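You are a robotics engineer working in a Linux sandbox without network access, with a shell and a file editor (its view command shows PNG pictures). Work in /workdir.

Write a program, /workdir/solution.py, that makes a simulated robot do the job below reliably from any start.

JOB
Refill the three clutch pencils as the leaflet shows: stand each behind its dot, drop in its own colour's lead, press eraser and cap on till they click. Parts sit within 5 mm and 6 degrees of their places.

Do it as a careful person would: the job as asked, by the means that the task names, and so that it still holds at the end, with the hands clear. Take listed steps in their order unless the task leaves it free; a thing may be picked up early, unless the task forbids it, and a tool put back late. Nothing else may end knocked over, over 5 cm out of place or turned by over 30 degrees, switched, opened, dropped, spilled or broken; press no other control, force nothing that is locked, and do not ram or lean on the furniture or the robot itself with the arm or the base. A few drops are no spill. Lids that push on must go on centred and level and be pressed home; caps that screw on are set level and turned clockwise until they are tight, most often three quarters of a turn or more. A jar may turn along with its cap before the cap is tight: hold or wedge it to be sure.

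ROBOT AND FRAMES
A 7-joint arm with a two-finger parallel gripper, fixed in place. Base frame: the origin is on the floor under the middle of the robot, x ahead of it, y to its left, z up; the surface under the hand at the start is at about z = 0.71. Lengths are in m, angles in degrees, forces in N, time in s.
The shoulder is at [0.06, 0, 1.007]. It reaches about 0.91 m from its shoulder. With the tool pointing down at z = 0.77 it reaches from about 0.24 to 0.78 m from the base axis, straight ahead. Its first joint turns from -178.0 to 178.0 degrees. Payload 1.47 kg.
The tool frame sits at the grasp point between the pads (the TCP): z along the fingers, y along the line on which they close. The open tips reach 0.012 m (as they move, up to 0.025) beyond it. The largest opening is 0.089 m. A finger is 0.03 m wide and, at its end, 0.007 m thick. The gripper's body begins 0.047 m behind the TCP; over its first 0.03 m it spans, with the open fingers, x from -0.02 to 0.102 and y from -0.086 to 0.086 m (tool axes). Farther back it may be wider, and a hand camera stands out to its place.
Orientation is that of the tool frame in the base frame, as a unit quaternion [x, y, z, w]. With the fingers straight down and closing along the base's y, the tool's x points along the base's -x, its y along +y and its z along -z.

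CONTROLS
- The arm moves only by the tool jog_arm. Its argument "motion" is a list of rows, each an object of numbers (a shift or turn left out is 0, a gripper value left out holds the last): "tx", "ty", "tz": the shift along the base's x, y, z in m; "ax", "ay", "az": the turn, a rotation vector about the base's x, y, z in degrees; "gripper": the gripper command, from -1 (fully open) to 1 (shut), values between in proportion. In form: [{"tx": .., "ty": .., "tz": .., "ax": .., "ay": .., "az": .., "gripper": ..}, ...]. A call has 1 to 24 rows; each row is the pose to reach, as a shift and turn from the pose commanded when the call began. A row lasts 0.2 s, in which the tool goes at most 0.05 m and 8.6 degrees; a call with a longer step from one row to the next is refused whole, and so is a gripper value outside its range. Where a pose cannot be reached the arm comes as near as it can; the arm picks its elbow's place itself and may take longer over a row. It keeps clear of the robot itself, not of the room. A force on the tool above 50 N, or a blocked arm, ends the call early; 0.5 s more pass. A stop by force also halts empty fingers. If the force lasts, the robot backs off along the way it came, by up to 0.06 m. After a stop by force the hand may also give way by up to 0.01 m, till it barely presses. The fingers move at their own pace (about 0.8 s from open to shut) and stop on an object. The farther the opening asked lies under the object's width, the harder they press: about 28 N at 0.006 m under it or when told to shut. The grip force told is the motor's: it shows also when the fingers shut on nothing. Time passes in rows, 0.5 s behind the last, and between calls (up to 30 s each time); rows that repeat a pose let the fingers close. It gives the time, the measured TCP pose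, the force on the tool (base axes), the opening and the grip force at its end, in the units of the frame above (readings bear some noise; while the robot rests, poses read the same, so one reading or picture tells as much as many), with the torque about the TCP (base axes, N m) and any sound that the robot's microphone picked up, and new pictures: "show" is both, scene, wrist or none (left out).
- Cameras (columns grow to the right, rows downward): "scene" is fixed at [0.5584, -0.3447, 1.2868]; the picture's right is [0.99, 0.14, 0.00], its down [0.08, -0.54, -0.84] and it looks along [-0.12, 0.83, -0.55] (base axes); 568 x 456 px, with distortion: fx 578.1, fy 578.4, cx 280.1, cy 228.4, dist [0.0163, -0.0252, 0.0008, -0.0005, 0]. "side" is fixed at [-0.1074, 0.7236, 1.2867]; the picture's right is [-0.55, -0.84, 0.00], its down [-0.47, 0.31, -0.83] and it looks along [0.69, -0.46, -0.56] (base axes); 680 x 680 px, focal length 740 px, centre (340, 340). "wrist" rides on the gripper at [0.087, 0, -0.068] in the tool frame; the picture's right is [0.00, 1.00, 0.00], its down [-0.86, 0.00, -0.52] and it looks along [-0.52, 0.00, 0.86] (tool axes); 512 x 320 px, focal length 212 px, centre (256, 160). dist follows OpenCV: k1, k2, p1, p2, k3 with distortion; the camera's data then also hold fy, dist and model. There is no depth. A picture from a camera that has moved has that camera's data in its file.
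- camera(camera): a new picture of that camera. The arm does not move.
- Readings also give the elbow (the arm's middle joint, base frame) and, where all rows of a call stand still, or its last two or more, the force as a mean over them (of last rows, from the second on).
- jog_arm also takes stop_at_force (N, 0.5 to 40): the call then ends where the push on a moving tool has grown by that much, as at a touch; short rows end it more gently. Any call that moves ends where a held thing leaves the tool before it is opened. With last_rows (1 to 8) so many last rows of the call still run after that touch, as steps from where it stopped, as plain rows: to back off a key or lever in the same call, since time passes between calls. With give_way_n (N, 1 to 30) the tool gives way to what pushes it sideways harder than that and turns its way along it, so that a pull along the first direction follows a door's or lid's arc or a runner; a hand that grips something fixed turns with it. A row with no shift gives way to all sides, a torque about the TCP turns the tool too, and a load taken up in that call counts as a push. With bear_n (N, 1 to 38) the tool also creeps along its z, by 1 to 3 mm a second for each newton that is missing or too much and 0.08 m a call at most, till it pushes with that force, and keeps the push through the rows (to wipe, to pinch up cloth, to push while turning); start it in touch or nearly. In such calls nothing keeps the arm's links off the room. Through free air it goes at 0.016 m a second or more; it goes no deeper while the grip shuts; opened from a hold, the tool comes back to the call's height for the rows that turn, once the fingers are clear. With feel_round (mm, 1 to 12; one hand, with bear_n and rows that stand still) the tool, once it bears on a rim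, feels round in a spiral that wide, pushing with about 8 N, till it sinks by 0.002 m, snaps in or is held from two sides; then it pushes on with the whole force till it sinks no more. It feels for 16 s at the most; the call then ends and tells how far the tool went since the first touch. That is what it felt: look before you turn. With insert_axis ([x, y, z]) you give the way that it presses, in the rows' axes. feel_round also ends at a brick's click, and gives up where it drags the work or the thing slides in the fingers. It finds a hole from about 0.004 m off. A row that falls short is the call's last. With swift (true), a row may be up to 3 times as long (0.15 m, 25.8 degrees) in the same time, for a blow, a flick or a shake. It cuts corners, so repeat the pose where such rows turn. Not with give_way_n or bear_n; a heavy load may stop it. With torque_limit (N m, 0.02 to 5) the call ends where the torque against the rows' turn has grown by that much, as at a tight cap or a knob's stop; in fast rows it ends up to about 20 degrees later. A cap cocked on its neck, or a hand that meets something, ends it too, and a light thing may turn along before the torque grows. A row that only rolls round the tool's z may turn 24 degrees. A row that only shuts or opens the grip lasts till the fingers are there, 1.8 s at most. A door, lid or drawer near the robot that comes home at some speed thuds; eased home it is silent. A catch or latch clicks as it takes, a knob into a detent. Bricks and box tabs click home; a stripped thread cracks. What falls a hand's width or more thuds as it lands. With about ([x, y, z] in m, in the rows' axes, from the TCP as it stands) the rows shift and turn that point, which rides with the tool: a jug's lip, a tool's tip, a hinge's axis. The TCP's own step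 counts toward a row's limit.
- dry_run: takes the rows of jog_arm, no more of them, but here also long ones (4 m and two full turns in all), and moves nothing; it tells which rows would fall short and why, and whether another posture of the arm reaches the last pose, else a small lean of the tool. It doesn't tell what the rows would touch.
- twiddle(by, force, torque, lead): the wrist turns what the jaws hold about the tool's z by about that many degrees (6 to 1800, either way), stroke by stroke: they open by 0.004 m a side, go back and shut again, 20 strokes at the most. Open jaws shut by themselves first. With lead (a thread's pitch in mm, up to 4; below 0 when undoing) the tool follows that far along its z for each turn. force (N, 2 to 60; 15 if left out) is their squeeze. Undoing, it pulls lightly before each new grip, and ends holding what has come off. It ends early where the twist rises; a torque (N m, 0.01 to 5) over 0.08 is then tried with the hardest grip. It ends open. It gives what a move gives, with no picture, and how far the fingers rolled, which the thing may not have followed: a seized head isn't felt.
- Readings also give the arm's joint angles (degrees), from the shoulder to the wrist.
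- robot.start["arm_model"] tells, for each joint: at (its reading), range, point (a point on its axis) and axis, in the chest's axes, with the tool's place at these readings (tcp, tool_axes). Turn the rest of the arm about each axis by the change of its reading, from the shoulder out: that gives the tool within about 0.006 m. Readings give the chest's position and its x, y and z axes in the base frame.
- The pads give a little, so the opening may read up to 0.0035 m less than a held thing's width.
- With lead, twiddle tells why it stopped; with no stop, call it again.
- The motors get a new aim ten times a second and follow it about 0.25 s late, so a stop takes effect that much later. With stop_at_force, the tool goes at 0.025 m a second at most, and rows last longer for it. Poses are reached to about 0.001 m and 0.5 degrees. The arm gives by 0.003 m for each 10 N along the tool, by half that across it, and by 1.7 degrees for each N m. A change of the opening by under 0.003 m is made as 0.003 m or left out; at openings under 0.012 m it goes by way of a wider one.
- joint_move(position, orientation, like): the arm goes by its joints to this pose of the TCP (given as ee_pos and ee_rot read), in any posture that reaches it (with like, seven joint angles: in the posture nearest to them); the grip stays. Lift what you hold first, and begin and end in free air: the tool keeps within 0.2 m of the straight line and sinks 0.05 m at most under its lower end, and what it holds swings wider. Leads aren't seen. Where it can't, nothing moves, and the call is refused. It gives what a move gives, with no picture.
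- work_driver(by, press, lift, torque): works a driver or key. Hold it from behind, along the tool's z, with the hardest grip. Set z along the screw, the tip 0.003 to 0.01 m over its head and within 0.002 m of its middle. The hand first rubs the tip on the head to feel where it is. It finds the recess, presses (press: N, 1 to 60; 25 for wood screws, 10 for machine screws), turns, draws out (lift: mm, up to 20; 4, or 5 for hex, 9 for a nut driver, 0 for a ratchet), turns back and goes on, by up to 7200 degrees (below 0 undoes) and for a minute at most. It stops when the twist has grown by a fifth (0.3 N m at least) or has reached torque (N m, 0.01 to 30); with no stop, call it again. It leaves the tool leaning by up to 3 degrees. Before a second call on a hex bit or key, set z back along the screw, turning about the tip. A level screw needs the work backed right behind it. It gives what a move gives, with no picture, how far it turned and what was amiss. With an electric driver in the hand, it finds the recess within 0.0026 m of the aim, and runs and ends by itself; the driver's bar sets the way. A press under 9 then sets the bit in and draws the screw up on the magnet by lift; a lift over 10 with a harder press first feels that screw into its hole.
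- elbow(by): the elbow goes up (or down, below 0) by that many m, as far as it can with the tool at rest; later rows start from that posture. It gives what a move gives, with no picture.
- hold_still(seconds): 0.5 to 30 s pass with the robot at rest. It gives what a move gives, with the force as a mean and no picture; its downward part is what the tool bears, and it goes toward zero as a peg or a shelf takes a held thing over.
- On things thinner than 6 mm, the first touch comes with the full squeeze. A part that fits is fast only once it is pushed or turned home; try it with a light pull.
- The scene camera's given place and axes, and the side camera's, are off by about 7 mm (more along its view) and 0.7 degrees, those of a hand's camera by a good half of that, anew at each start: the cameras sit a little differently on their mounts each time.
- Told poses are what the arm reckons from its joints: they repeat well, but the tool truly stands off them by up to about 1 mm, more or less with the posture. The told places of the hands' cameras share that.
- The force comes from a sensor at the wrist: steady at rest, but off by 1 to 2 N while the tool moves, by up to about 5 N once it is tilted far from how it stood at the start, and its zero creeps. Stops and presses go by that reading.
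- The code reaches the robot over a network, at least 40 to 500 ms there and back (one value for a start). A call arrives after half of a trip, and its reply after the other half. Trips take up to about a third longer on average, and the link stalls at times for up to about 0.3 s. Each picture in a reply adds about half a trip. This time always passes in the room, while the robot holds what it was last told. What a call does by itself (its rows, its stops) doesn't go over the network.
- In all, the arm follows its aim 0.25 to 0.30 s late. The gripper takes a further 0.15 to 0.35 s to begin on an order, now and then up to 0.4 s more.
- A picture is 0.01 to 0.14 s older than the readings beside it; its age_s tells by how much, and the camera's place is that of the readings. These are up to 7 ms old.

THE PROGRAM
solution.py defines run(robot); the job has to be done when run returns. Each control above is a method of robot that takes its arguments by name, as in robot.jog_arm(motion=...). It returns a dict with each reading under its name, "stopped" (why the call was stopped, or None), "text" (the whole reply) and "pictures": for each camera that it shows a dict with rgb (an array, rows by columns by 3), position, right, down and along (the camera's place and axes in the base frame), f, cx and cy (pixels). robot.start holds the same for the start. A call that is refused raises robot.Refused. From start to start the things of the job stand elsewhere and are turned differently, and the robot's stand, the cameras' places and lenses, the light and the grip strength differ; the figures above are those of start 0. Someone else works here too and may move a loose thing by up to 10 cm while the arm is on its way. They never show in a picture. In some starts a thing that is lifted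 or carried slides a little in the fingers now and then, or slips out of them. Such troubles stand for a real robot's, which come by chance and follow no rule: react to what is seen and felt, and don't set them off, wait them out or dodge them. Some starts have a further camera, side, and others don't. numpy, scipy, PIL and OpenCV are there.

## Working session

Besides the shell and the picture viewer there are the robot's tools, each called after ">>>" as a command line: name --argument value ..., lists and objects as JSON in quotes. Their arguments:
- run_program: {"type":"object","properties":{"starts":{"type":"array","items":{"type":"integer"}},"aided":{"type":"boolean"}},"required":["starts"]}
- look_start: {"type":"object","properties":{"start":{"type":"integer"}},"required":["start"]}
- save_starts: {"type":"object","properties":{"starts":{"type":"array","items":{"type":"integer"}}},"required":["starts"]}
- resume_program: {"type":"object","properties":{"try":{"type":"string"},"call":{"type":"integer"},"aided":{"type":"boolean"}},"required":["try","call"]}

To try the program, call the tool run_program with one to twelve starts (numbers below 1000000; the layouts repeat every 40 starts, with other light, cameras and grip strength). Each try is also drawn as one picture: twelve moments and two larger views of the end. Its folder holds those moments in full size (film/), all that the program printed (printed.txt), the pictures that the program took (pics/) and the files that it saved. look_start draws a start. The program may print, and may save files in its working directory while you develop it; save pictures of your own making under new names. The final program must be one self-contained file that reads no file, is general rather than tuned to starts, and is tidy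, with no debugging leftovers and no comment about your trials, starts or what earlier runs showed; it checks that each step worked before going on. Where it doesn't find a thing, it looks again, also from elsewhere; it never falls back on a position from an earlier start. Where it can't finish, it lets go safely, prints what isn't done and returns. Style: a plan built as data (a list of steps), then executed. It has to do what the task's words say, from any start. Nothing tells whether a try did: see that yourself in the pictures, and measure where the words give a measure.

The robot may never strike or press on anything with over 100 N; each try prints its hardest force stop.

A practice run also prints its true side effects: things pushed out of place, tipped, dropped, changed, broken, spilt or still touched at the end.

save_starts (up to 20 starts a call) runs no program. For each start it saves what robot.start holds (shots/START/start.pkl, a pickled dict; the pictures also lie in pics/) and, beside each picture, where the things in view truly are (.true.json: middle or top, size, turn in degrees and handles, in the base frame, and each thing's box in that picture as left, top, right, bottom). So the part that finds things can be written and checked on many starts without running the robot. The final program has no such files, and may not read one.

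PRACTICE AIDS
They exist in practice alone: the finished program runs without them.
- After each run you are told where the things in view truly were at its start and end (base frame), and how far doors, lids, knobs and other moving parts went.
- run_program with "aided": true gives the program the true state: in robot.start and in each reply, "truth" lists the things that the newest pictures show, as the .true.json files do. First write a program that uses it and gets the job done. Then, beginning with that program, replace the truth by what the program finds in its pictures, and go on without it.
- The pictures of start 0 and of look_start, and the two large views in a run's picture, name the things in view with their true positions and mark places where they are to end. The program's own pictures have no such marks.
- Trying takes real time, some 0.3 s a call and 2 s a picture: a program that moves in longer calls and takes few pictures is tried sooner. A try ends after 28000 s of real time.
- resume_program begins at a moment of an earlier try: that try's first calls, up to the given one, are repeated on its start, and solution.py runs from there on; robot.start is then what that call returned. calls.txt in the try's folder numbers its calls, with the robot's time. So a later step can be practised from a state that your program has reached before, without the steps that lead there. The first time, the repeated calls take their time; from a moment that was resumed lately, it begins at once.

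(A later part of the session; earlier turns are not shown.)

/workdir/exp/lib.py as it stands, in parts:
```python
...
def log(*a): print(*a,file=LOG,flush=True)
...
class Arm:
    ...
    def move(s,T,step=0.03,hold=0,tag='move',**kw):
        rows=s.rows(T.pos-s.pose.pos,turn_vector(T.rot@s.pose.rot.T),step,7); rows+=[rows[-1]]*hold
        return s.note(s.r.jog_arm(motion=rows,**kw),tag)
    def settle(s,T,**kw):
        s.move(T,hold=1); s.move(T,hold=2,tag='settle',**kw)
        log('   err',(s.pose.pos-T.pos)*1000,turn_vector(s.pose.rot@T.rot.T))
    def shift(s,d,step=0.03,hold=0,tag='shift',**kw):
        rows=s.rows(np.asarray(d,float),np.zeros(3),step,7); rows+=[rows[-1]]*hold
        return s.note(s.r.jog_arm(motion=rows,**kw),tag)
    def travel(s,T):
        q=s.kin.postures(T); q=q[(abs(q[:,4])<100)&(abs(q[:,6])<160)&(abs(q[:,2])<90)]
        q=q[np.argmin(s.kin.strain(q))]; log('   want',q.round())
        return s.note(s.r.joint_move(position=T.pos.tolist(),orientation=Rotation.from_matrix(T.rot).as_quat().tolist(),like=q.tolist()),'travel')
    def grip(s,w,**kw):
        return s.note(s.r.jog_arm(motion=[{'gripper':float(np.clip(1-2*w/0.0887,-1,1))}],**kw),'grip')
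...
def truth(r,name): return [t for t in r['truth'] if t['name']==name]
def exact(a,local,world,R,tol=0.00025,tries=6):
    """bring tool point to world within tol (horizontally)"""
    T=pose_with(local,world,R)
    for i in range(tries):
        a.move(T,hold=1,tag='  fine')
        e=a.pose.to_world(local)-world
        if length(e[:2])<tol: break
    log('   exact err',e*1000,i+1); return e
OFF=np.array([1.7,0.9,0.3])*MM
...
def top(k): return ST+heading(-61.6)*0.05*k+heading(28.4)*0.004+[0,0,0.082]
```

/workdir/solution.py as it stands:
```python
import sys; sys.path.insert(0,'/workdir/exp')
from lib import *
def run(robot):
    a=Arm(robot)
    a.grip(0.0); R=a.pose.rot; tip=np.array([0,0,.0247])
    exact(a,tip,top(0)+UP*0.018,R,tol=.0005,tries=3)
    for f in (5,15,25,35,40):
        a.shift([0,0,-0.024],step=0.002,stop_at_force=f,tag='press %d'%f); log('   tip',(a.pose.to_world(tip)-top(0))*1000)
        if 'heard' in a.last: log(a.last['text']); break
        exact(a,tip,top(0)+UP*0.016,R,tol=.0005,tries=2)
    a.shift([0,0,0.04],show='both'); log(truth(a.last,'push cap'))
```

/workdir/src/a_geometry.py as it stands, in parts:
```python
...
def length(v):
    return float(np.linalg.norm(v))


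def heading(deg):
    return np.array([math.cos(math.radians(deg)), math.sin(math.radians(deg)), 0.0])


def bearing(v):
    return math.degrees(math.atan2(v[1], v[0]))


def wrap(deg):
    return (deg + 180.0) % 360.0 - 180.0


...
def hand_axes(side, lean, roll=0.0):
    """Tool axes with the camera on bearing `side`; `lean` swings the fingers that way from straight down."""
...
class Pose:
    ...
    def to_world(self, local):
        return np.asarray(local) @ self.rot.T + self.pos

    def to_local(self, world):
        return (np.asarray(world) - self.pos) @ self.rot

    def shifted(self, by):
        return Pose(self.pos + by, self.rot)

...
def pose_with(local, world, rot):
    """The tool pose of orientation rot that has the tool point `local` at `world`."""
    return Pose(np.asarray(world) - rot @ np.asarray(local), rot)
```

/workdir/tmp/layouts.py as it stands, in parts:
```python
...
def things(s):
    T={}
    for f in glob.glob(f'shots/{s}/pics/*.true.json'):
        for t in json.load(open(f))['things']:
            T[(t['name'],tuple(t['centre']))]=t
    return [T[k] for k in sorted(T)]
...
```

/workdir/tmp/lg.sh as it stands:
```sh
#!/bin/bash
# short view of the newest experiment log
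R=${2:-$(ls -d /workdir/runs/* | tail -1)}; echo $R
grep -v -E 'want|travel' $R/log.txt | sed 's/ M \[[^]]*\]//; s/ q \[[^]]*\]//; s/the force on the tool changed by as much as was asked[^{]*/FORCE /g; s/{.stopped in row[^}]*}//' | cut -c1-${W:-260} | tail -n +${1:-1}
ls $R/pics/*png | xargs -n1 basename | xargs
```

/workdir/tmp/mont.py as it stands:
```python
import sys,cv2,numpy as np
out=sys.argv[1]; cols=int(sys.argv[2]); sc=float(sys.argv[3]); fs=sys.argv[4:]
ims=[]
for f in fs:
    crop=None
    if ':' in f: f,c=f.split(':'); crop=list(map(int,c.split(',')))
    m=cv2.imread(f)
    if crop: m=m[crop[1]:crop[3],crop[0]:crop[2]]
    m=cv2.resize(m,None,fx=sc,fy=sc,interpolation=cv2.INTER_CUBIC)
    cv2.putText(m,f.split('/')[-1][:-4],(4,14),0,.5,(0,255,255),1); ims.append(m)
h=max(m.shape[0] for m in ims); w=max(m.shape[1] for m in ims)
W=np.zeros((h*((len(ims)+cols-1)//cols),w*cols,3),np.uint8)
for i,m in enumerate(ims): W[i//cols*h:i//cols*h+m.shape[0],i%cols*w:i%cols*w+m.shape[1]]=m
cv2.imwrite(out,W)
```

View /workdir/tmp/a.png

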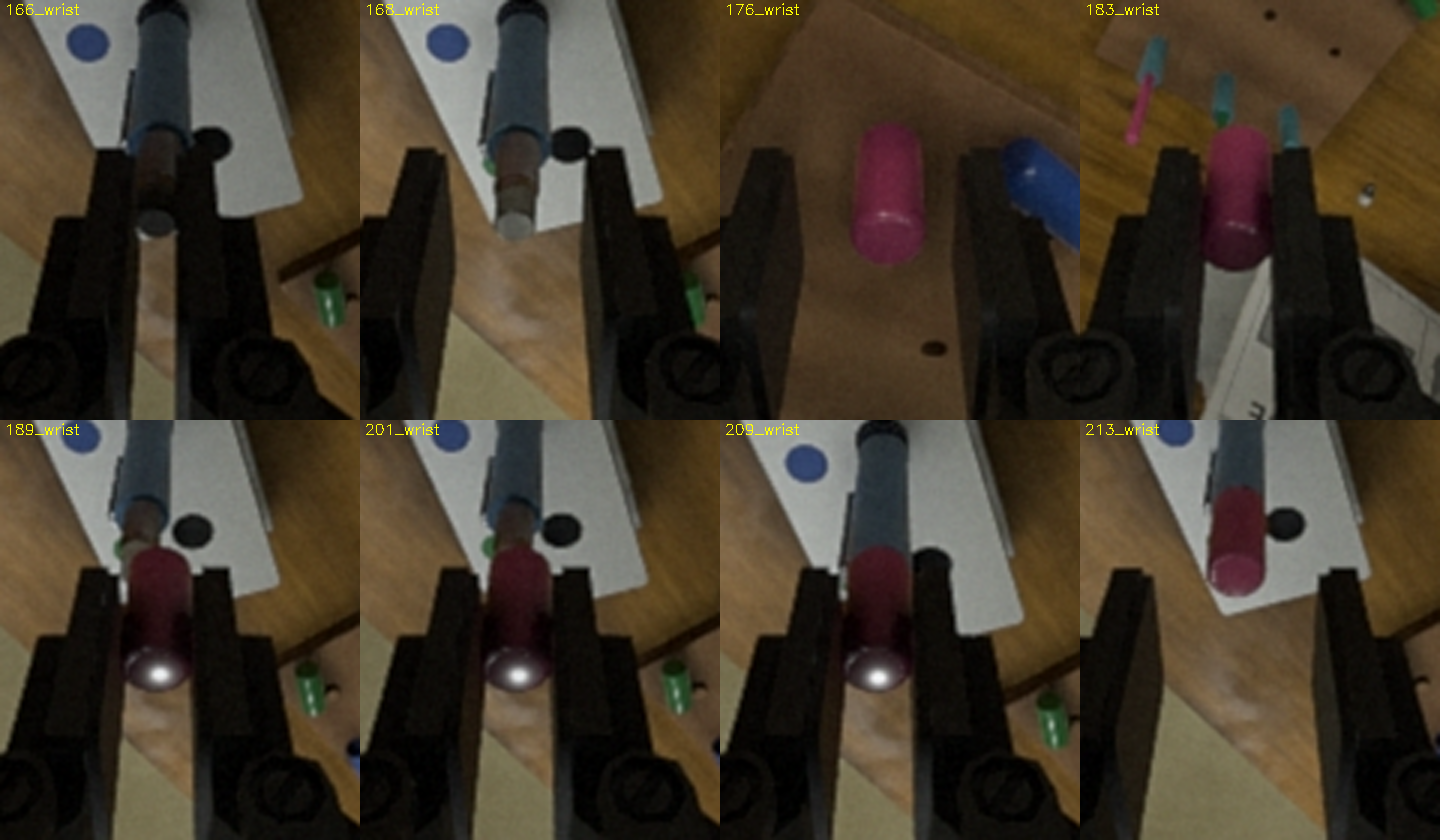

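```bash
cd /workdir
cat > exp/e11.py <<'E'
import sys; sys.path.insert(0,'/workdir/exp')
from lib import *
def run(robot):
    a=Arm(robot)
    a.grip(0.025); a.shift([0,0,0.16])
    c=np.array([.611,.352,.714])+OFF
    R=hand_axes(-18,0); T=pose_with([-0.0154,0,0.0247],c-UP*0.0032,R)
    a.grip(0.02); a.travel(T.shifted([0,0,0.25])); a.settle(T.shifted([0,0,0.02]),show='wrist')
    exact(a,[0,0,0],T.pos+UP*0.004,R,tol=.0005,tries=3)
    a.shift([0,0,-0.008],step=0.001,stop_at_force=2.5,show='wrist'); log('  table at',a.pose.to_world([0,0,.0247])*1000)
    a.shift([0,0,0.001],hold=1)
    a.grip(0.002,show='wrist'); G=a.pose; a.shift([0,0,0.02],step=.005,show='wrist'); a.shift([0,0,0.25],show='wrist')
    tip=G.to_local(c-heading(-18)*0.008); log(tip*1000)
    R=hand_axes(28,90); a.travel(pose_with(tip,top(-1)+UP*0.12,R))
    a.move(pose_with(tip,top(-1)+UP*0.02,R))
    for d in ((0,0),(1.2,0),(-1.2,0),(0,1.2),(0,-1.2),(2.4,0),(-2.4,0)):
        exact(a,tip,top(-1)+UP*0.003+(heading(28)*d[0]+heading(118)*d[1])*MM,R,tol=.0005,tries=3)
        a.shift([0,0,-0.012],step=0.001,stop_at_force=2.5,show='wrist',tag='try %s'%(d,)); log('   tip',(a.pose.to_world(tip)-top(-1))*1000)
        if (a.pose.to_world(tip)-top(-1))[2]<-0.003: break
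        a.shift([0,0,0.004])
    for f in (5,10,20):
        if 'heard' in a.last: break
        a.shift([0,0,-0.012],step=0.001,stop_at_force=f,show='wrist',tag='press %d'%f); log('   tip',(a.pose.to_world(tip)-top(-1))*1000)
    a.grip(0.03);a.shift([0,0,0.02],show='both'); log(truth(a.last,'eraser plug'))
E
cp exp/e11.py solution.py
```

```text
(no output)
```

>>> resume_program --try "011_start0" --call 132 --aided true

```text
start 0: the program crashed; ended at 270 s after 13 calls; force stops 0; side effects: none; picture: runs/014_start0/film.png
truly, at the start (base frame, m): pencil stand middle [0.458, 0.353, 0.738], turned -62.0 degrees; clutch pencil middle [0.324, 0.514, 0.738], turned 129.0 degrees; colour lead middle [0.72, 0.212, 0.769], turned -42.0 degrees; clutch pencil middle [0.362, 0.544, 0.738], turned 129.0 degrees; colour lead middle [0.653, 0.272, 0.769], turned -42.0 degrees; clutch pencil middle [0.287, 0.484, 0.738], turned 129.0 degrees; colour lead middle [0.686, 0.242, 0.769], turned -42.0 degrees; eraser plug middle [0.653, 0.311, 0.714], turned 43.0 degrees; push cap middle [0.653, 0.137, 0.735], turned -42.0 degrees; eraser plug middle [0.653, 0.204, 0.723], turned -42.0 degrees; push cap middle [0.619, 0.15, 0.728], turned -143.0 degrees; eraser plug middle [0.611, 0.352, 0.714], turned -18.0 degrees; push cap middle [0.571, 0.203, 0.728], turned -147.0 degrees; pencil rest middle [0.322, 0.516, 0.723], turned -51.0 degrees
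truly, at the end (base frame, m): pencil stand middle [0.458, 0.353, 0.738], turned -62.0 degrees; clutch pencil middle [0.439, 0.4, 0.785], turned -151.0 degrees; colour lead middle [0.721, 0.212, 0.769], turned -42.0 degrees; clutch pencil middle [0.463, 0.356, 0.785], turned -151.0 degrees; clutch pencil middle [0.288, 0.484, 0.738], turned 129.0 degrees; colour lead middle [0.687, 0.243, 0.769], turned -42.0 degrees; eraser plug middle [0.663, 0.322, 0.714], turned -120.0 degrees; push cap middle [0.654, 0.138, 0.735], turned -42.0 degrees; eraser plug middle [0.463, 0.356, 0.85], turned 155.0 degrees; push cap middle [0.62, 0.151, 0.728], turned -143.0 degrees; eraser plug middle [0.561, 0.393, 0.714], turned 132.0 degrees; push cap middle [0.572, 0.204, 0.728], turned -66.0 degrees; pencil leaflet middle [0.621, 0.573, 0.843], turned -54.0 degrees; refill rack middle [0.654, 0.206, 0.735], turned -42.0 degrees; television middle [0.699, 0.752, 1.012], turned -45.0 degrees
truly, parts that move: top grey drawer slides from 0 (shut) to 400 (open) mm: 0 at the start, 0 to 0 on the way, 0 at the end
Traceback (most recent call last):
  File "solution.py", line 14, in run
    R=hand_axes(28,90); a.travel(pose_with(tip,top(-1)+UP*0.12,R))
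                        ~~~~~~~~^^^^^^^^^^^^^^^^^^^^^^^^^^^^^^^^^^
  File "/workdir/exp/lib.py", line 32, in travel
    return s.note(s.r.joint_move(position=T.pos.tolist(),orientation=Rotation.from_matrix(T.rot).as_quat().tolist(),like=q.tolist()),'travel')
                  ~~~~~~~~~~~~~~^^^^^^^^^^^^^^^^^^^^^^^^^^^^^^^^^^^^^^^^^^^^^^^^^^^^^^^^^^^^^^^^^^^^^^^^^^^^^^^^^^^^^^^^^^^^^^^^^^^^
Refused: it found no way there; nothing moved
```

```bash
cd /workdir; W=500 tmp/lg.sh | grep -v fine | grep -v -E '^(ee_|force|moment|chest|elbow|joint|time|open|gripper|mean)'
```

```text
/workdir/runs/014_start0
1 start t 247.8 p [463.5 355.1 875.7] F [-0.5, -0.2, 0.1] w 0.008 23.7 stopped in row 12: FORCE {'heard': 'snap', 'stopped in row 12': "FORCE 
1 grip t 249.3 p [463.6 355.1 875.7] F [-0.2, -0.1, -0.4] w 0.0248 0.0  {'mean force': [-0.3, -0.06, -0.22]}
2 shift t 251.3 p [ 463.9  355.2 1035.6] F [-0.1, -0.2, -1.0] w 0.0248 0.1  
3 grip t 252.4 p [ 463.9  355.3 1036. ] F [-0.1, -0.5, -0.1] w 0.02 0.2  {'mean force': [-0.22, -0.45, -0.19]}
5 move t 258.0 p [626.9 348.6 755.4] F [0.0, -0.1, -0.4] w 0.02 0.0  
6 settle t 259.4 p [627.  348.6 755.6] F [-0.3, -0.3, 0.0] w 0.02 0.0  {'mean force': [-0.24, -0.19, -0.08]}
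   err [-0.35  0.46 -0.2 ] [0.   0.   0.39]
   exact err [0.25 0.06 0.8 ] 1
8 shift t 262.8 p [627.6 348.3 735.4] F [-0.2, 0.0, -0.4] w 0.02 0.2 stopped in row 7: FORCE {'stopped in row 7': "FORCE 
  table at [627.6 348.3 710.7]
9 shift t 264.1 p [627.9 347.2 736.3] F [-0.5, 0.0, -0.4] w 0.02 0.0  
10 grip t 265.5 p [627.7 348.1 736.2] F [-0.2, 0.0, -0.3] w 0.002 0.1  {'mean force': [-0.34, 0.05, -0.31]}
11 shift t 267.1 p [627.8 347.6 756. ] F [0.0, -0.2, -0.3] w 0.002 0.0  
12 shift t 269.9 p [ 627.9  347.8 1005.9] F [-0.2, -0.3, -0.3] w 0.002 0.1  
[-23.75   0.09  21.9 ]
167_wrist.png 174_wrist.png 176_wrist.png 178_wrist.png 179_wrist.png 180_wrist.png
```

```bash
cd /workdir/runs/014_start0/pics; python3 ../../../tmp/mont.py ../../../tmp/a.png 3 2 174_wrist.png:136,100,376,300 176_wrist.png:136,100,376,300 178_wrist.png:136,100,376,300; tail -2 ../log.txt
```

```text
[-23.75   0.09  21.9 ]
   want [100.  34. -39. 146.  38. -72.  12.]
```

View /workdir/tmp/a.png

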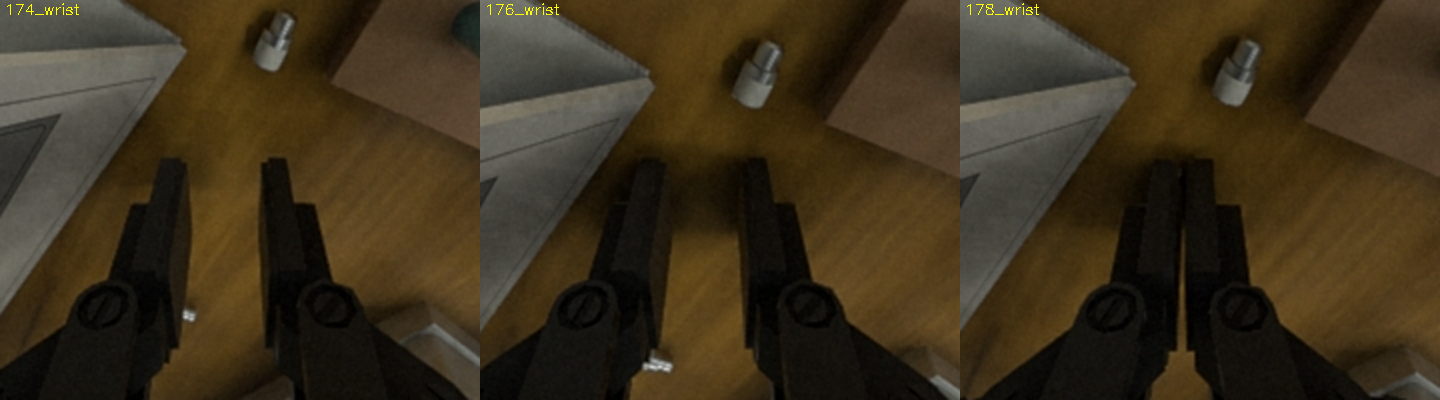

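```bash
cd /workdir; cat > exp/e11.py <<'E'
import sys; sys.path.insert(0,'/workdir/exp')
from lib import *
def run(robot):
    a=Arm(robot)
    c=np.array([.561,.393,.714])+OFF; d=heading(-48)
    R=hand_axes(-48,35); L=np.array([-0.0154,0,0.0247]); T=pose_with(L,c-d*0.004-UP*0.0032,R)
    a.grip(0.02); a.travel(T.shifted([0,0,0.25])); a.settle(T.shifted([0,0,0.02]),show='wrist')
    exact(a,[0,0,0],T.pos+UP*0.004,R,tol=.0005,tries=3)
    a.shift([0,0,-0.008],step=0.001,stop_at_force=2.5,show='wrist'); log('  table at',a.pose.to_world(L)*1000)
    a.grip(0.002,show='wrist'); G=a.pose; a.shift([0,0,0.02],step=.005,show='wrist'); a.shift([0,0,0.25],show='wrist')
    tip=G.to_local(c+d*0.008); log(tip*1000)
    R=hand_axes(130,-55); a.travel(pose_with(tip,top(-1)+UP*0.12,R))
    a.move(pose_with(tip,top(-1)+UP*0.02,R))
    for d in ((0,0),(1.2,0),(-1.2,0),(0,1.2),(0,-1.2),(2.4,0),(-2.4,0)):
        exact(a,tip,top(-1)+UP*0.003+(heading(130)*d[0]+heading(220)*d[1])*MM,R,tol=.0005,tries=3)
        a.shift([0,0,-0.012],step=0.001,stop_at_force=2.5,show='wrist',tag='try %s'%(d,)); log('   tip',(a.pose.to_world(tip)-top(-1))*1000)
        if (a.pose.to_world(tip)-top(-1))[2]<-0.003: break
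        a.shift([0,0,0.004])
    for f in (5,10,20):
        if 'heard' in a.last: break
        a.shift([0,0,-0.012],step=0.001,stop_at_force=f,show='wrist',tag='press %d'%f); log('   tip',(a.pose.to_world(tip)-top(-1))*1000)
    a.grip(0.03);a.shift([0,0,0.02],show='both'); log(truth(a.last,'eraser plug'))
E
cp exp/e11.py solution.py
```

```text
(no output)
```

>>> resume_program --try "014_start0" --call 144 --aided true

```text
start 0: the program ran to its end; ended at 334 s after 36 calls; force stops 0; side effects: none; picture: runs/015_start0/film.png
truly, at the start (base frame, m): pencil stand middle [0.458, 0.353, 0.738], turned -62.0 degrees; clutch pencil middle [0.324, 0.514, 0.738], turned 129.0 degrees; colour lead middle [0.72, 0.212, 0.769], turned -42.0 degrees; clutch pencil middle [0.362, 0.544, 0.738], turned 129.0 degrees; colour lead middle [0.653, 0.272, 0.769], turned -42.0 degrees; clutch pencil middle [0.287, 0.484, 0.738], turned 129.0 degrees; colour lead middle [0.686, 0.242, 0.769], turned -42.0 degrees; eraser plug middle [0.653, 0.311, 0.714], turned 43.0 degrees; push cap middle [0.653, 0.137, 0.735], turned -42.0 degrees; eraser plug middle [0.653, 0.204, 0.723], turned -42.0 degrees; push cap middle [0.619, 0.15, 0.728], turned -143.0 degrees; eraser plug middle [0.611, 0.352, 0.714], turned -18.0 degrees; push cap middle [0.571, 0.203, 0.728], turned -147.0 degrees; pencil rest middle [0.322, 0.516, 0.723], turned -51.0 degrees
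truly, at the end (base frame, m): pencil stand middle [0.458, 0.353, 0.738], turned -62.0 degrees; clutch pencil middle [0.439, 0.4, 0.785], turned -152.0 degrees; colour lead middle [0.721, 0.212, 0.769], turned -42.0 degrees; clutch pencil middle [0.463, 0.356, 0.785], turned -151.0 degrees; clutch pencil middle [0.288, 0.484, 0.738], turned 129.0 degrees; colour lead middle [0.687, 0.243, 0.769], turned -42.0 degrees; eraser plug middle [0.663, 0.322, 0.714], turned -120.0 degrees; push cap middle [0.654, 0.138, 0.735], turned -42.0 degrees; eraser plug middle [0.464, 0.356, 0.85], turned 155.0 degrees; push cap middle [0.62, 0.151, 0.728], turned -143.0 degrees; eraser plug middle [0.44, 0.401, 0.851], turned -22.0 degrees; push cap middle [0.572, 0.204, 0.728], turned -66.0 degrees; pencil rest middle [0.324, 0.517, 0.723], turned -51.0 degrees; pencil leaflet middle [0.621, 0.573, 0.843], turned -54.0 degrees; top grey drawer middle [0.411, 0.468, 0.549], slid to 0.0 (shut 0.0, open 0.4); eraser middle [0.297, 0.693, 0.716], turned -30.0 degrees
truly, parts that move: top grey drawer slides from 0 (shut) to 400 (open) mm: 0 at the start, 0 to 0 on the way, 0 at the end
```

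```bash
cd /workdir; W=500 tmp/lg.sh | grep -v fine | grep -v -E '^(ee_|force|moment|chest|elbow|joint|time|open|gripper|mean)'
```

```text
/workdir/runs/015_start0
1 start t 269.9 p [ 627.8  347.5 1006. ] F [-0.2, -0.3, -0.3] w 0.002 0.1  
1 grip t 271.4 p [ 627.8  347.5 1006. ] F [0.0, -0.2, -0.4] w 0.02 0.0  {'mean force': [-0.05, -0.23, -0.47]}
3 move t 275.9 p [558.8 398.1 759.9] F [-0.1, 0.1, -0.2] w 0.02 0.1  
4 settle t 277.3 p [558.9 398.2 760.4] F [0.0, 0.1, -0.2] w 0.02 0.1  {'mean force': [0.03, 0.04, -0.3]}
   err [-0.08  0.17  0.23] [0.12 0.18 0.01]
   exact err [ 0.12 -0.03  0.13] 1
6 shift t 281.0 p [559.4 397.7 739.4] F [0.0, -0.1, -0.1] w 0.02 0.1 stopped in row 8: FORCE {'stopped in row 8': "FORCE 
  table at [560.54 396.58 710.34]
7 grip t 282.4 p [559.4 397.7 739.4] F [-0.2, 0.0, -0.4] w 0.016 28.3  {'mean force': [-0.13, 0.11, -0.44]}
8 shift t 284.1 p [558.5 397.  759.2] F [-0.2, 0.1, -0.7] w 0.016 27.9  
9 shift t 286.9 p [ 558.4  397.5 1009.1] F [-0.3, 0.0, -0.2] w 0.016 27.8  
[-3.77  0.12 28.03]
11 move t 293.7 p [423.5 419.4 881.6] F [-0.7, 0.2, -0.6] w 0.016 28.2  
   exact err [ 0.67 -0.1  -0.68] 3
15 try (0, 0) t 299.6 p [424.2 419.1 858.3] F [-0.4, 0.0, 0.3] w 0.016 27.9 stopped in row 9: FORCE {'stopped in row 9': "FORCE 
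   tip [ 1.02  0.15 -2.97]
16 shift t 300.7 p [423.1 418.5 862. ] F [-0.2, 0.0, -1.1] w 0.016 28.3  
   exact err [-0.14  0.02  0.62] 3
20 try (1.2, 0) t 306.8 p [422.6 419.8 858.3] F [-0.2, 0.1, 0.0] w 0.016 28.2 stopped in row 9: FORCE {'stopped in row 9': "FORCE 
   tip [-0.77  0.69 -2.97]
21 shift t 307.8 p [422.4 419.8 862.8] F [-0.1, 0.2, -0.6] w 0.016 27.8  
   exact err [ 0.21  0.2  -0.75] 1
23 try (-1.2, 0) t 311.4 p [424.5 418.8 858.4] F [0.2, 0.3, 0.6] w 0.016 28.1 stopped in row 9: FORCE {'stopped in row 9': "FORCE 
   tip [ 1.32 -0.17 -2.85]
24 shift t 312.5 p [424.3 418.6 861.8] F [0.0, 0.2, -0.6] w 0.016 27.6  
   exact err [-0.16 -0.19  0.75] 1
26 try (0, 1.2) t 316.4 p [422.7 418.2 858.3] F [-0.3, 0.1, -0.3] w 0.016 28.3 stopped in row 10: FORCE {'stopped in row 10': "FORCE 
   tip [-0.48 -0.77 -2.95]
27 shift t 317.4 p [422.4 418.  862.5] F [0.1, 0.4, -0.5] w 0.016 28.1  
   exact err [-0.34 -0.09  0.65] 3
31 try (0, -1.2) t 323.5 p [423.9 419.8 858.2] F [-0.3, -0.1, 0.3] w 0.016 27.8 stopped in row 9: FORCE {'stopped in row 9': "FORCE 
   tip [ 0.72  0.83 -3.05]
32 press 5 t 325.2 p [423.6 420.2 858.2] F [-0.1, 0.2, 0.4] w 0.016 27.6 stopped in row 4: FORCE {'stopped in row 4': "FORCE 
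   tip [ 0.42  1.23 -3.05]
33 press 10 t 327.7 p [424.7 420.2 858.1] F [0.1, 0.1, 1.4] w 0.016 27.5 stopped in row 8: FORCE {'stopped in row 8': "FORCE 
   tip [ 1.52  1.23 -3.15]
34 press 20 t 331.0 p [425.  422.  857.3] F [-1.1, -0.1, 17.9] w 0.016 28.4  
   tip [ 2.    2.98 -3.64]
35 grip t 333.1 p [424.9 422.1 857.2] F [-0.3, 0.1, -0.6] w 0.03 0.2  {'mean force': [-0.3, 0.07, 0.05]}
36 shift t 334.0 p [423.4 420.3 865.9] F [-0.1, 0.2, -0.6] w 0.03 0.1  
[{'name': 'eraser plug', 'centre': [0.663, 0.322, 0.714], 'size': [0.008, 0.008, 0.016], 'yaw': -120.0, 'tilt': 92, 'foot_top_z': [0.709, 0.719]}, {'name': 'eraser plug', 'centre': [0.464, 0.356, 0.85], 'size': [0.008, 0.008, 0.016], 'yaw': 155.0, 'tilt': 0, 'foot_top_z': [0.842, 0.858]}, {'name': 'eraser plug', 'centre': [0.44, 0.401, 0.851], 'size': [0.008, 0.008, 0.016], 'yaw': -22.0, 'tilt': 84, 'foot_top_z': [0.845, 0.857]}]
181_wrist.png 186_wrist.png 188_wrist.png 189_wrist.png 190_wrist.png 191_wrist.png 198_wrist.png 203_wrist.png 207_wrist.png 210_wrist.png 215_wrist.png 216_wrist.png 218_wrist.png 219_wrist.png 221_scene.png 221_wrist.png
```

```bash
cd /workdir/runs/015_start0/pics; python3 ../../../tmp/mont.py ../../../tmp/a.png 3 3 186_wrist.png:176,120,336,270 189_wrist.png:176,120,336,270 221_wrist.png:176,120,336,270; cat ../calls.txt | sed -n 143,150p
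```

```text
143 267.1 s jog_arm
144 269.9 s jog_arm
145 271.4 s jog_arm
146 273.4 s joint_move
147 275.9 s jog_arm
148 277.3 s jog_arm
149 278.6 s jog_arm
150 281.0 s jog_arm
```

View /workdir/tmp/a.png

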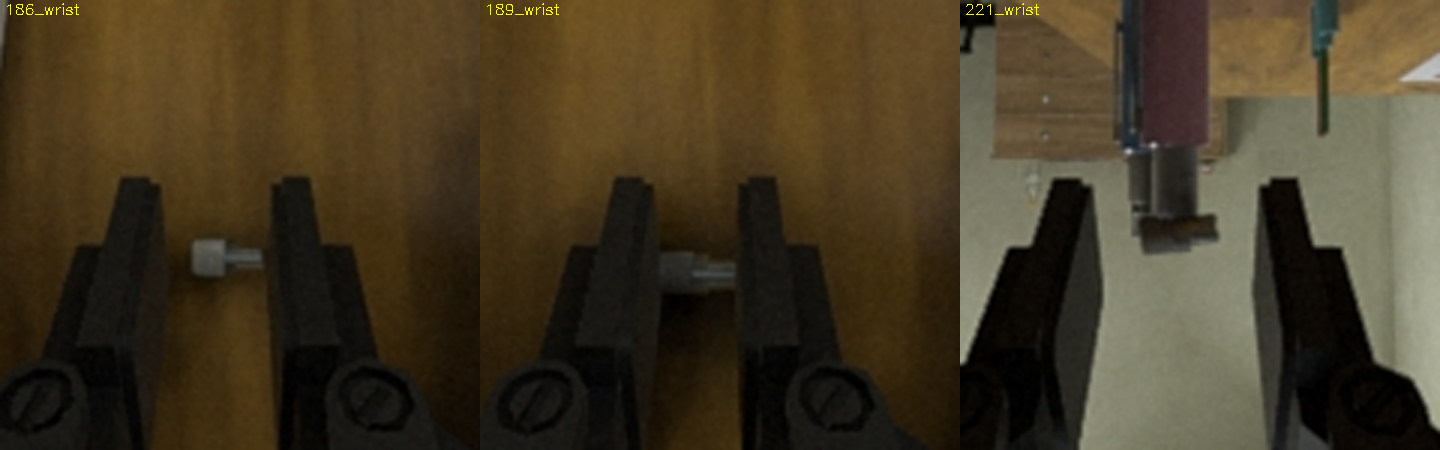

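```bash
cd /workdir; cat > exp/e11.py <<'E'
import sys; sys.path.insert(0,'/workdir/exp')
from lib import *
def run(robot):
    a=Arm(robot)
    c=np.array([.561,.393,.714])+OFF
    R=hand_axes(42,0); L=np.array([0,0,0.0247]); T=pose_with(L,c-UP*0.0032,R)
    a.grip(0.02); a.travel(T.shifted([0,0,0.25])); a.settle(T.shifted([0,0,0.02]),show='wrist')
    exact(a,[0,0,0],T.pos+UP*0.004,R,tol=.0005,tries=3)
    a.shift([0,0,-0.008],step=0.001,stop_at_force=2.5,show='wrist'); log('  table at',a.pose.to_world(L)*1000)
    a.grip(0.002,show='wrist'); G=a.pose; a.shift([0,0,0.01],step=.005,show='wrist')
    R=hand_axes(-48,0); a.move(Pose(a.pose.pos,R),hold=1)
    a.shift([0,0,-0.02],step=0.001,stop_at_force=2.5,show='wrist'); a.grip(0.012,show='wrist'); a.grip(0.02); a.shift([0,0,0.05],step=.01,show='wrist')
    log(truth(a.last,'eraser plug'))
    c=min((np.array(t['centre']) for t in truth(a.last,'eraser plug')),key=lambda p:length(p-c))+OFF
    d=heading(132)
    R=hand_axes(132,45); L=np.array([-0.0154,0,0.0247]); T=pose_with(L,c-d*0.004-UP*0.0032,R)
    a.shift([0,0,.2]); a.travel(T.shifted([0,0,0.2])); a.settle(T.shifted([0,0,0.02]),show='wrist')
    exact(a,[0,0,0],T.pos+UP*0.004,R,tol=.0005,tries=3)
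    a.shift([0,0,-0.008],step=0.001,stop_at_force=2.5,show='wrist'); log('  table at',a.pose.to_world(L)*1000)
    a.grip(0.002,show='wrist'); G=a.pose; a.shift([0,0,0.02],step=.005,show='wrist'); a.shift([0,0,0.25],show='wrist')
    tip=G.to_local(c+d*0.008); log(tip*1000)
    R=hand_axes(130,-45); a.travel(pose_with(tip,top(-1)+UP*0.12,R))
    a.move(pose_with(tip,top(-1)+UP*0.02,R))
    for d in ((0,0),(1.2,0),(-1.2,0),(0,1.2),(0,-1.2),(2.4,0),(-2.4,0)):
        exact(a,tip,top(-1)+UP*0.003+(heading(130)*d[0]+heading(220)*d[1])*MM,R,tol=.0005,tries=3)
        a.shift([0,0,-0.012],step=0.001,stop_at_force=2.5,show='wrist',tag='try %s'%(d,)); log('   tip',(a.pose.to_world(tip)-top(-1))*1000)
        if (a.pose.to_world(tip)-top(-1))[2]<-0.004: break
        a.shift([0,0,0.004])
    for f in (5,10,20):
        if 'heard' in a.last: break
        a.shift([0,0,-0.012],step=0.001,stop_at_force=f,show='wrist',tag='press %d'%f); log('   tip',(a.pose.to_world(tip)-top(-1))*1000)
    a.grip(0.03);a.shift([0,0,0.02],show='both'); log(truth(a.last,'eraser plug'))
E
cp exp/e11.py solution.py
```

```text
(no output)
```

>>> resume_program --try "014_start0" --call 144 --aided true

```text
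start 0: the program ran to its end; ended at 330 s after 30 calls; force stops 0; side effects: none; picture: runs/016_start0/film.png
truly, at the start (base frame, m): pencil stand middle [0.458, 0.353, 0.738], turned -62.0 degrees; clutch pencil middle [0.324, 0.514, 0.738], turned 129.0 degrees; colour lead middle [0.72, 0.212, 0.769], turned -42.0 degrees; clutch pencil middle [0.362, 0.544, 0.738], turned 129.0 degrees; colour lead middle [0.653, 0.272, 0.769], turned -42.0 degrees; clutch pencil middle [0.287, 0.484, 0.738], turned 129.0 degrees; colour lead middle [0.686, 0.242, 0.769], turned -42.0 degrees; eraser plug middle [0.653, 0.311, 0.714], turned 43.0 degrees; push cap middle [0.653, 0.137, 0.735], turned -42.0 degrees; eraser plug middle [0.653, 0.204, 0.723], turned -42.0 degrees; push cap middle [0.619, 0.15, 0.728], turned -143.0 degrees; eraser plug middle [0.611, 0.352, 0.714], turned -18.0 degrees; push cap middle [0.571, 0.203, 0.728], turned -147.0 degrees; pencil rest middle [0.322, 0.516, 0.723], turned -51.0 degrees
truly, at the end (base frame, m): pencil stand middle [0.458, 0.353, 0.738], turned -62.0 degrees; clutch pencil middle [0.438, 0.4, 0.785], turned -151.0 degrees; colour lead middle [0.721, 0.212, 0.769], turned -42.0 degrees; clutch pencil middle [0.463, 0.356, 0.785], turned -151.0 degrees; clutch pencil middle [0.288, 0.484, 0.738], turned 129.0 degrees; colour lead middle [0.687, 0.243, 0.769], turned -42.0 degrees; eraser plug middle [0.663, 0.322, 0.714], turned -120.0 degrees; push cap middle [0.654, 0.138, 0.735], turned -42.0 degrees; eraser plug middle [0.464, 0.356, 0.85], turned 155.0 degrees; push cap middle [0.62, 0.151, 0.728], turned -143.0 degrees; eraser plug middle [0.439, 0.401, 0.85], turned 18.0 degrees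; push cap middle [0.572, 0.204, 0.728], turned -66.0 degrees; pencil rest middle [0.324, 0.517, 0.723], turned -51.0 degrees; pencil leaflet middle [0.621, 0.573, 0.843], turned -54.0 degrees; top grey drawer middle [0.411, 0.468, 0.549], slid to 0.0 (shut 0.0, open 0.4); eraser middle [0.297, 0.693, 0.716], turned -30.0 degrees
truly, parts that move: top grey drawer slides from 0 (shut) to 400 (open) mm: 0 at the start, 0 to 0 on the way, 0 at the end
```

```bash
cd /workdir; W=500 tmp/lg.sh | grep -v fine | grep -v -E '^(ee_|force|moment|chest|elbow|joint|time|open|gripper|mean)'
```

```text
/workdir/runs/016_start0
1 start t 269.9 p [ 627.8  347.5 1006. ] F [-0.2, -0.3, -0.3] w 0.002 0.1  
1 grip t 271.4 p [ 627.8  347.5 1006. ] F [0.0, -0.2, -0.4] w 0.02 0.0  {'mean force': [-0.05, -0.23, -0.47]}
3 move t 275.9 p [562.4 393.1 755.7] F [0.0, 0.1, 0.1] w 0.02 0.1  
4 settle t 277.3 p [563.5 394.2 755.7] F [0.1, 0.0, -0.3] w 0.02 0.0  {'mean force': [-0.01, -0.01, -0.25]}
   err [ 0.8  0.3 -0.1] [ 0.11  0.04 -0.06]
   exact err [ 0.1 -0.   0.3] 2
7 shift t 281.9 p [563.  393.9 735.5] F [-0.1, -0.1, -0.3] w 0.02 0.0 stopped in row 7: FORCE {'stopped in row 7': "FORCE 
  table at [563.01 393.74 710.8 ]
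8 grip t 283.6 p [563.  393.9 735.5] F [-0.2, -0.2, -0.7] w 0.0085 15.3  {'mean force': [-0.18, -0.11, -0.49]}
9 shift t 284.8 p [562.9 393.9 745. ] F [0.0, -0.5, -0.5] w 0.0085 15.4  
10 move t 288.5 p [562.8 394.4 745.6] F [-0.4, 0.0, -0.1] w 0.0085 15.7  
11 shift t 291.8 p [563.1 394.4 735.6] F [-0.4, -0.1, 0.3] w 0.0085 14.6 stopped in row 13: FORCE {'stopped in row 13': "FORCE 
12 grip t 293.1 p [563.2 394.4 735.6] F [0.0, 0.0, -0.3] w 0.0125 0.1  {'mean force': [-0.07, -0.03, -0.2]}
13 grip t 294.3 p [563.2 394.4 735.6] F [-0.1, 0.1, -0.2] w 0.0205 0.0  {'mean force': [-0.03, -0.03, -0.19]}
14 shift t 296.1 p [562.2 393.9 784.8] F [-0.1, -0.2, -0.5] w 0.0205 0.0  
[{'name': 'eraser plug', 'centre': [0.463, 0.356, 0.85], 'size': [0.008, 0.008, 0.016], 'yaw': 155.0, 'tilt': 0, 'foot_top_z': [0.842, 0.858]}, {'name': 'eraser plug', 'centre': [0.561, 0.395, 0.714], 'size': [0.008, 0.008, 0.016], 'yaw': 43.0, 'tilt': 92, 'foot_top_z': [0.709, 0.719]}]
15 shift t 298.3 p [562.4 394.2 984.5] F [0.2, 0.1, -0.8] w 0.0205 0.0  
17 move t 305.5 p [569.2 387.8 758.9] F [-0.3, -0.7, 0.5] w 0.0205 0.0  
18 settle t 306.8 p [570.2 388.  759.1] F [-0.2, -0.5, 0.4] w 0.0205 0.1  {'mean force': [-0.27, -0.52, 0.4]}
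   err [ 0.42 -0.04 -0.35] [-0.   -0.07 -0.05]
   exact err [-0.08 -0.14  0.85] 1
20 shift t 310.4 p [569.7 388.  738.8] F [-0.4, -0.5, 0.7] w 0.0205 0.1 stopped in row 8: FORCE {'stopped in row 8': "FORCE 
  table at [565.12 392.86 710.47]
21 grip t 312.3 p [569.7 387.9 738.7] F [-0.2, -0.4, 0.1] w 0.008 22.8  {'mean force': [-0.27, -0.51, 0.26]}
22 shift t 314.0 p [569.9 387.9 758.2] F [-0.5, -0.4, 0.6] w 0.008 22.8  
23 shift t 316.8 p [ 569.9  387.8 1008.8] F [-0.3, -0.4, 0.2] w 0.008 22.5  
[-4.2   0.22 30.41]
25 move t 321.4 p [423.4 418.9 886.6] F [-0.2, 0.2, -0.7] w 0.008 22.8  
   exact err [0.21 0.42 0.6 ] 2
28 try (0, 0) t 326.9 p [424.3 419.1 861.2] F [0.1, -0.1, 0.4] w 0.008 22.2 stopped in row 12: FORCE {'heard': 'snap', 'stopped in row 12': "FORCE 
   tip [ 0.85  0.69 -5.54]
29 grip t 328.4 p [424.3 419.  861.2] F [0.1, 0.0, -0.3] w 0.0295 0.0  {'mean force': [-0.02, 0.01, -0.33]}
30 shift t 329.4 p [424.  419.  881.1] F [-0.2, 0.3, -0.7] w 0.0295 0.1  
[{'name': 'eraser plug', 'centre': [0.663, 0.322, 0.714], 'size': [0.008, 0.008, 0.016], 'yaw': -120.0, 'tilt': 92, 'foot_top_z': [0.709, 0.719]}, {'name': 'eraser plug', 'centre': [0.464, 0.356, 0.85], 'size': [0.008, 0.008, 0.016], 'yaw': 155.0, 'tilt': 0, 'foot_top_z': [0.842, 0.858]}, {'name': 'eraser plug', 'centre': [0.439, 0.401, 0.85], 'size': [0.008, 0.008, 0.016], 'yaw': 18.0, 'tilt': 0, 'foot_top_z': [0.842, 0.858]}]
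182_wrist.png 186_wrist.png 189_wrist.png 191_wrist.png 192_wrist.png 194_wrist.png 195_wrist.png 197_wrist.png 202_wrist.png 204_wrist.png 205_wrist.png 206_wrist.png 207_wrist.png 213_wrist.png 215_scene.png 215_wrist.png
```

```bash
cd /workdir
cat > tmp/t.py <<'E'
import sys,pickle; sys.path.insert(0,'src'); sys.path.insert(0,'tmp')
from b_kinematics import *
from layouts import things
import collections
np.set_printoptions(suppress=True,precision=3,linewidth=200)
D=collections.defaultdict(list); aims=[]
for s in range(40):
    st=pickle.load(open(f'shots/{s}/start.pkl','rb')); p=st['pictures']['scene']
    a=np.array(p['position'])+np.array(p['along'])*(0.71-p['position'][2])/p['along'][2]; aims.append([*a[:2],bearing(a-[.06,0,0]),*p['position']])
    for t in things(s):
        c=np.array(t['centre'])-[.06,0,0]; D[t['name']].append([length(c[:2]),bearing(c),c[2],t['yaw'],*t['size']])
aims=np.array(aims); print(aims.min(0),aims.max(0))
for k,v in D.items(): v=np.array(v); print(k,len(v),v.min(0)[:4],v.max(0)[:4],v[0,4:])
for s in range(0,40,1):
    T=things(s); r=[t for t in T if t['name']=='pencil rest'][0]; h=heading(r['yaw']); l=heading(r['yaw']+90)
    o=[(round(1000*(np.array(t['centre'])-r['centre'])@h),round(1000*(np.array(t['centre'])-r['centre'])@l),wrap(t['yaw']-r['yaw'])) for t in T if t['name']=='clutch pencil']
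    if s<6: print(o)
E
python3 tmp/t.py
```

```text
[ 0.265  0.187 25.47  -0.443 -0.455  1.067] [ 0.651  0.937 72.56   0.857  0.627  1.832]
clutch pencil 120 [  0.395  49.208   0.738 117.   ] [  0.673  87.158   0.738 161.   ] [0.016 0.014 0.126]
colour lead 120 [  0.516   7.754   0.769 -49.   ] [  0.751  36.929   0.769 -37.   ] [0.006 0.006 0.095]
eraser plug 120 [   0.373    2.3      0.714 -180.   ] [  0.817  48.366   0.723 179.   ] [0.008 0.008 0.016]
pencil rest 21 [  0.441  51.472   0.723 -63.   ] [  0.633  82.946   0.723 -30.   ] [0.16  0.15  0.027]
pencil stand 40 [   0.424   27.079    0.738 -177.   ] [  0.65   55.682   0.738 167.   ] [0.176 0.07  0.056]
push cap 120 [   0.418    1.346    0.728 -170.   ] [  0.67   35.593   0.735 170.   ] [0.014 0.014 0.028]
pencil leaflet 10 [  0.693  34.281   0.843 -56.   ] [  0.832  51.      0.843 -34.   ] [0.42  0.193 0.265]
refill rack 19 [  0.478  10.539   0.735 -46.   ] [  0.684  31.58    0.735 -42.   ] [0.15 0.15 0.05]
eraser 6 [  0.62   65.138   0.716 -30.   ] [  0.8    76.529   0.716 -30.   ] [0.062 0.022 0.012]
television 1 [  0.888  50.211   1.012 -45.   ] [  0.888  50.211   1.012 -45.   ] [0.965 0.238 0.604]
[(3, -47, -180.0), (3, 0, -180.0), (3, 49, -180.0)]
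[(2, -48, -180.0), (4, 0, -180.0), (3, 48, -180.0)]Traceback (most recent call last):
  File "/workdir/tmp/t.py", line 15, in <module>
    T=things(s); r=[t for t in T if t['name']=='pencil rest'][0]; h=heading(r['yaw']); l=heading(r['yaw']+90)
                   ~~~~~~~~~~~~~~~~~~~~~~~~~~~~~~~~~~~~~~~~~~^^^
IndexError: list index out of range
```

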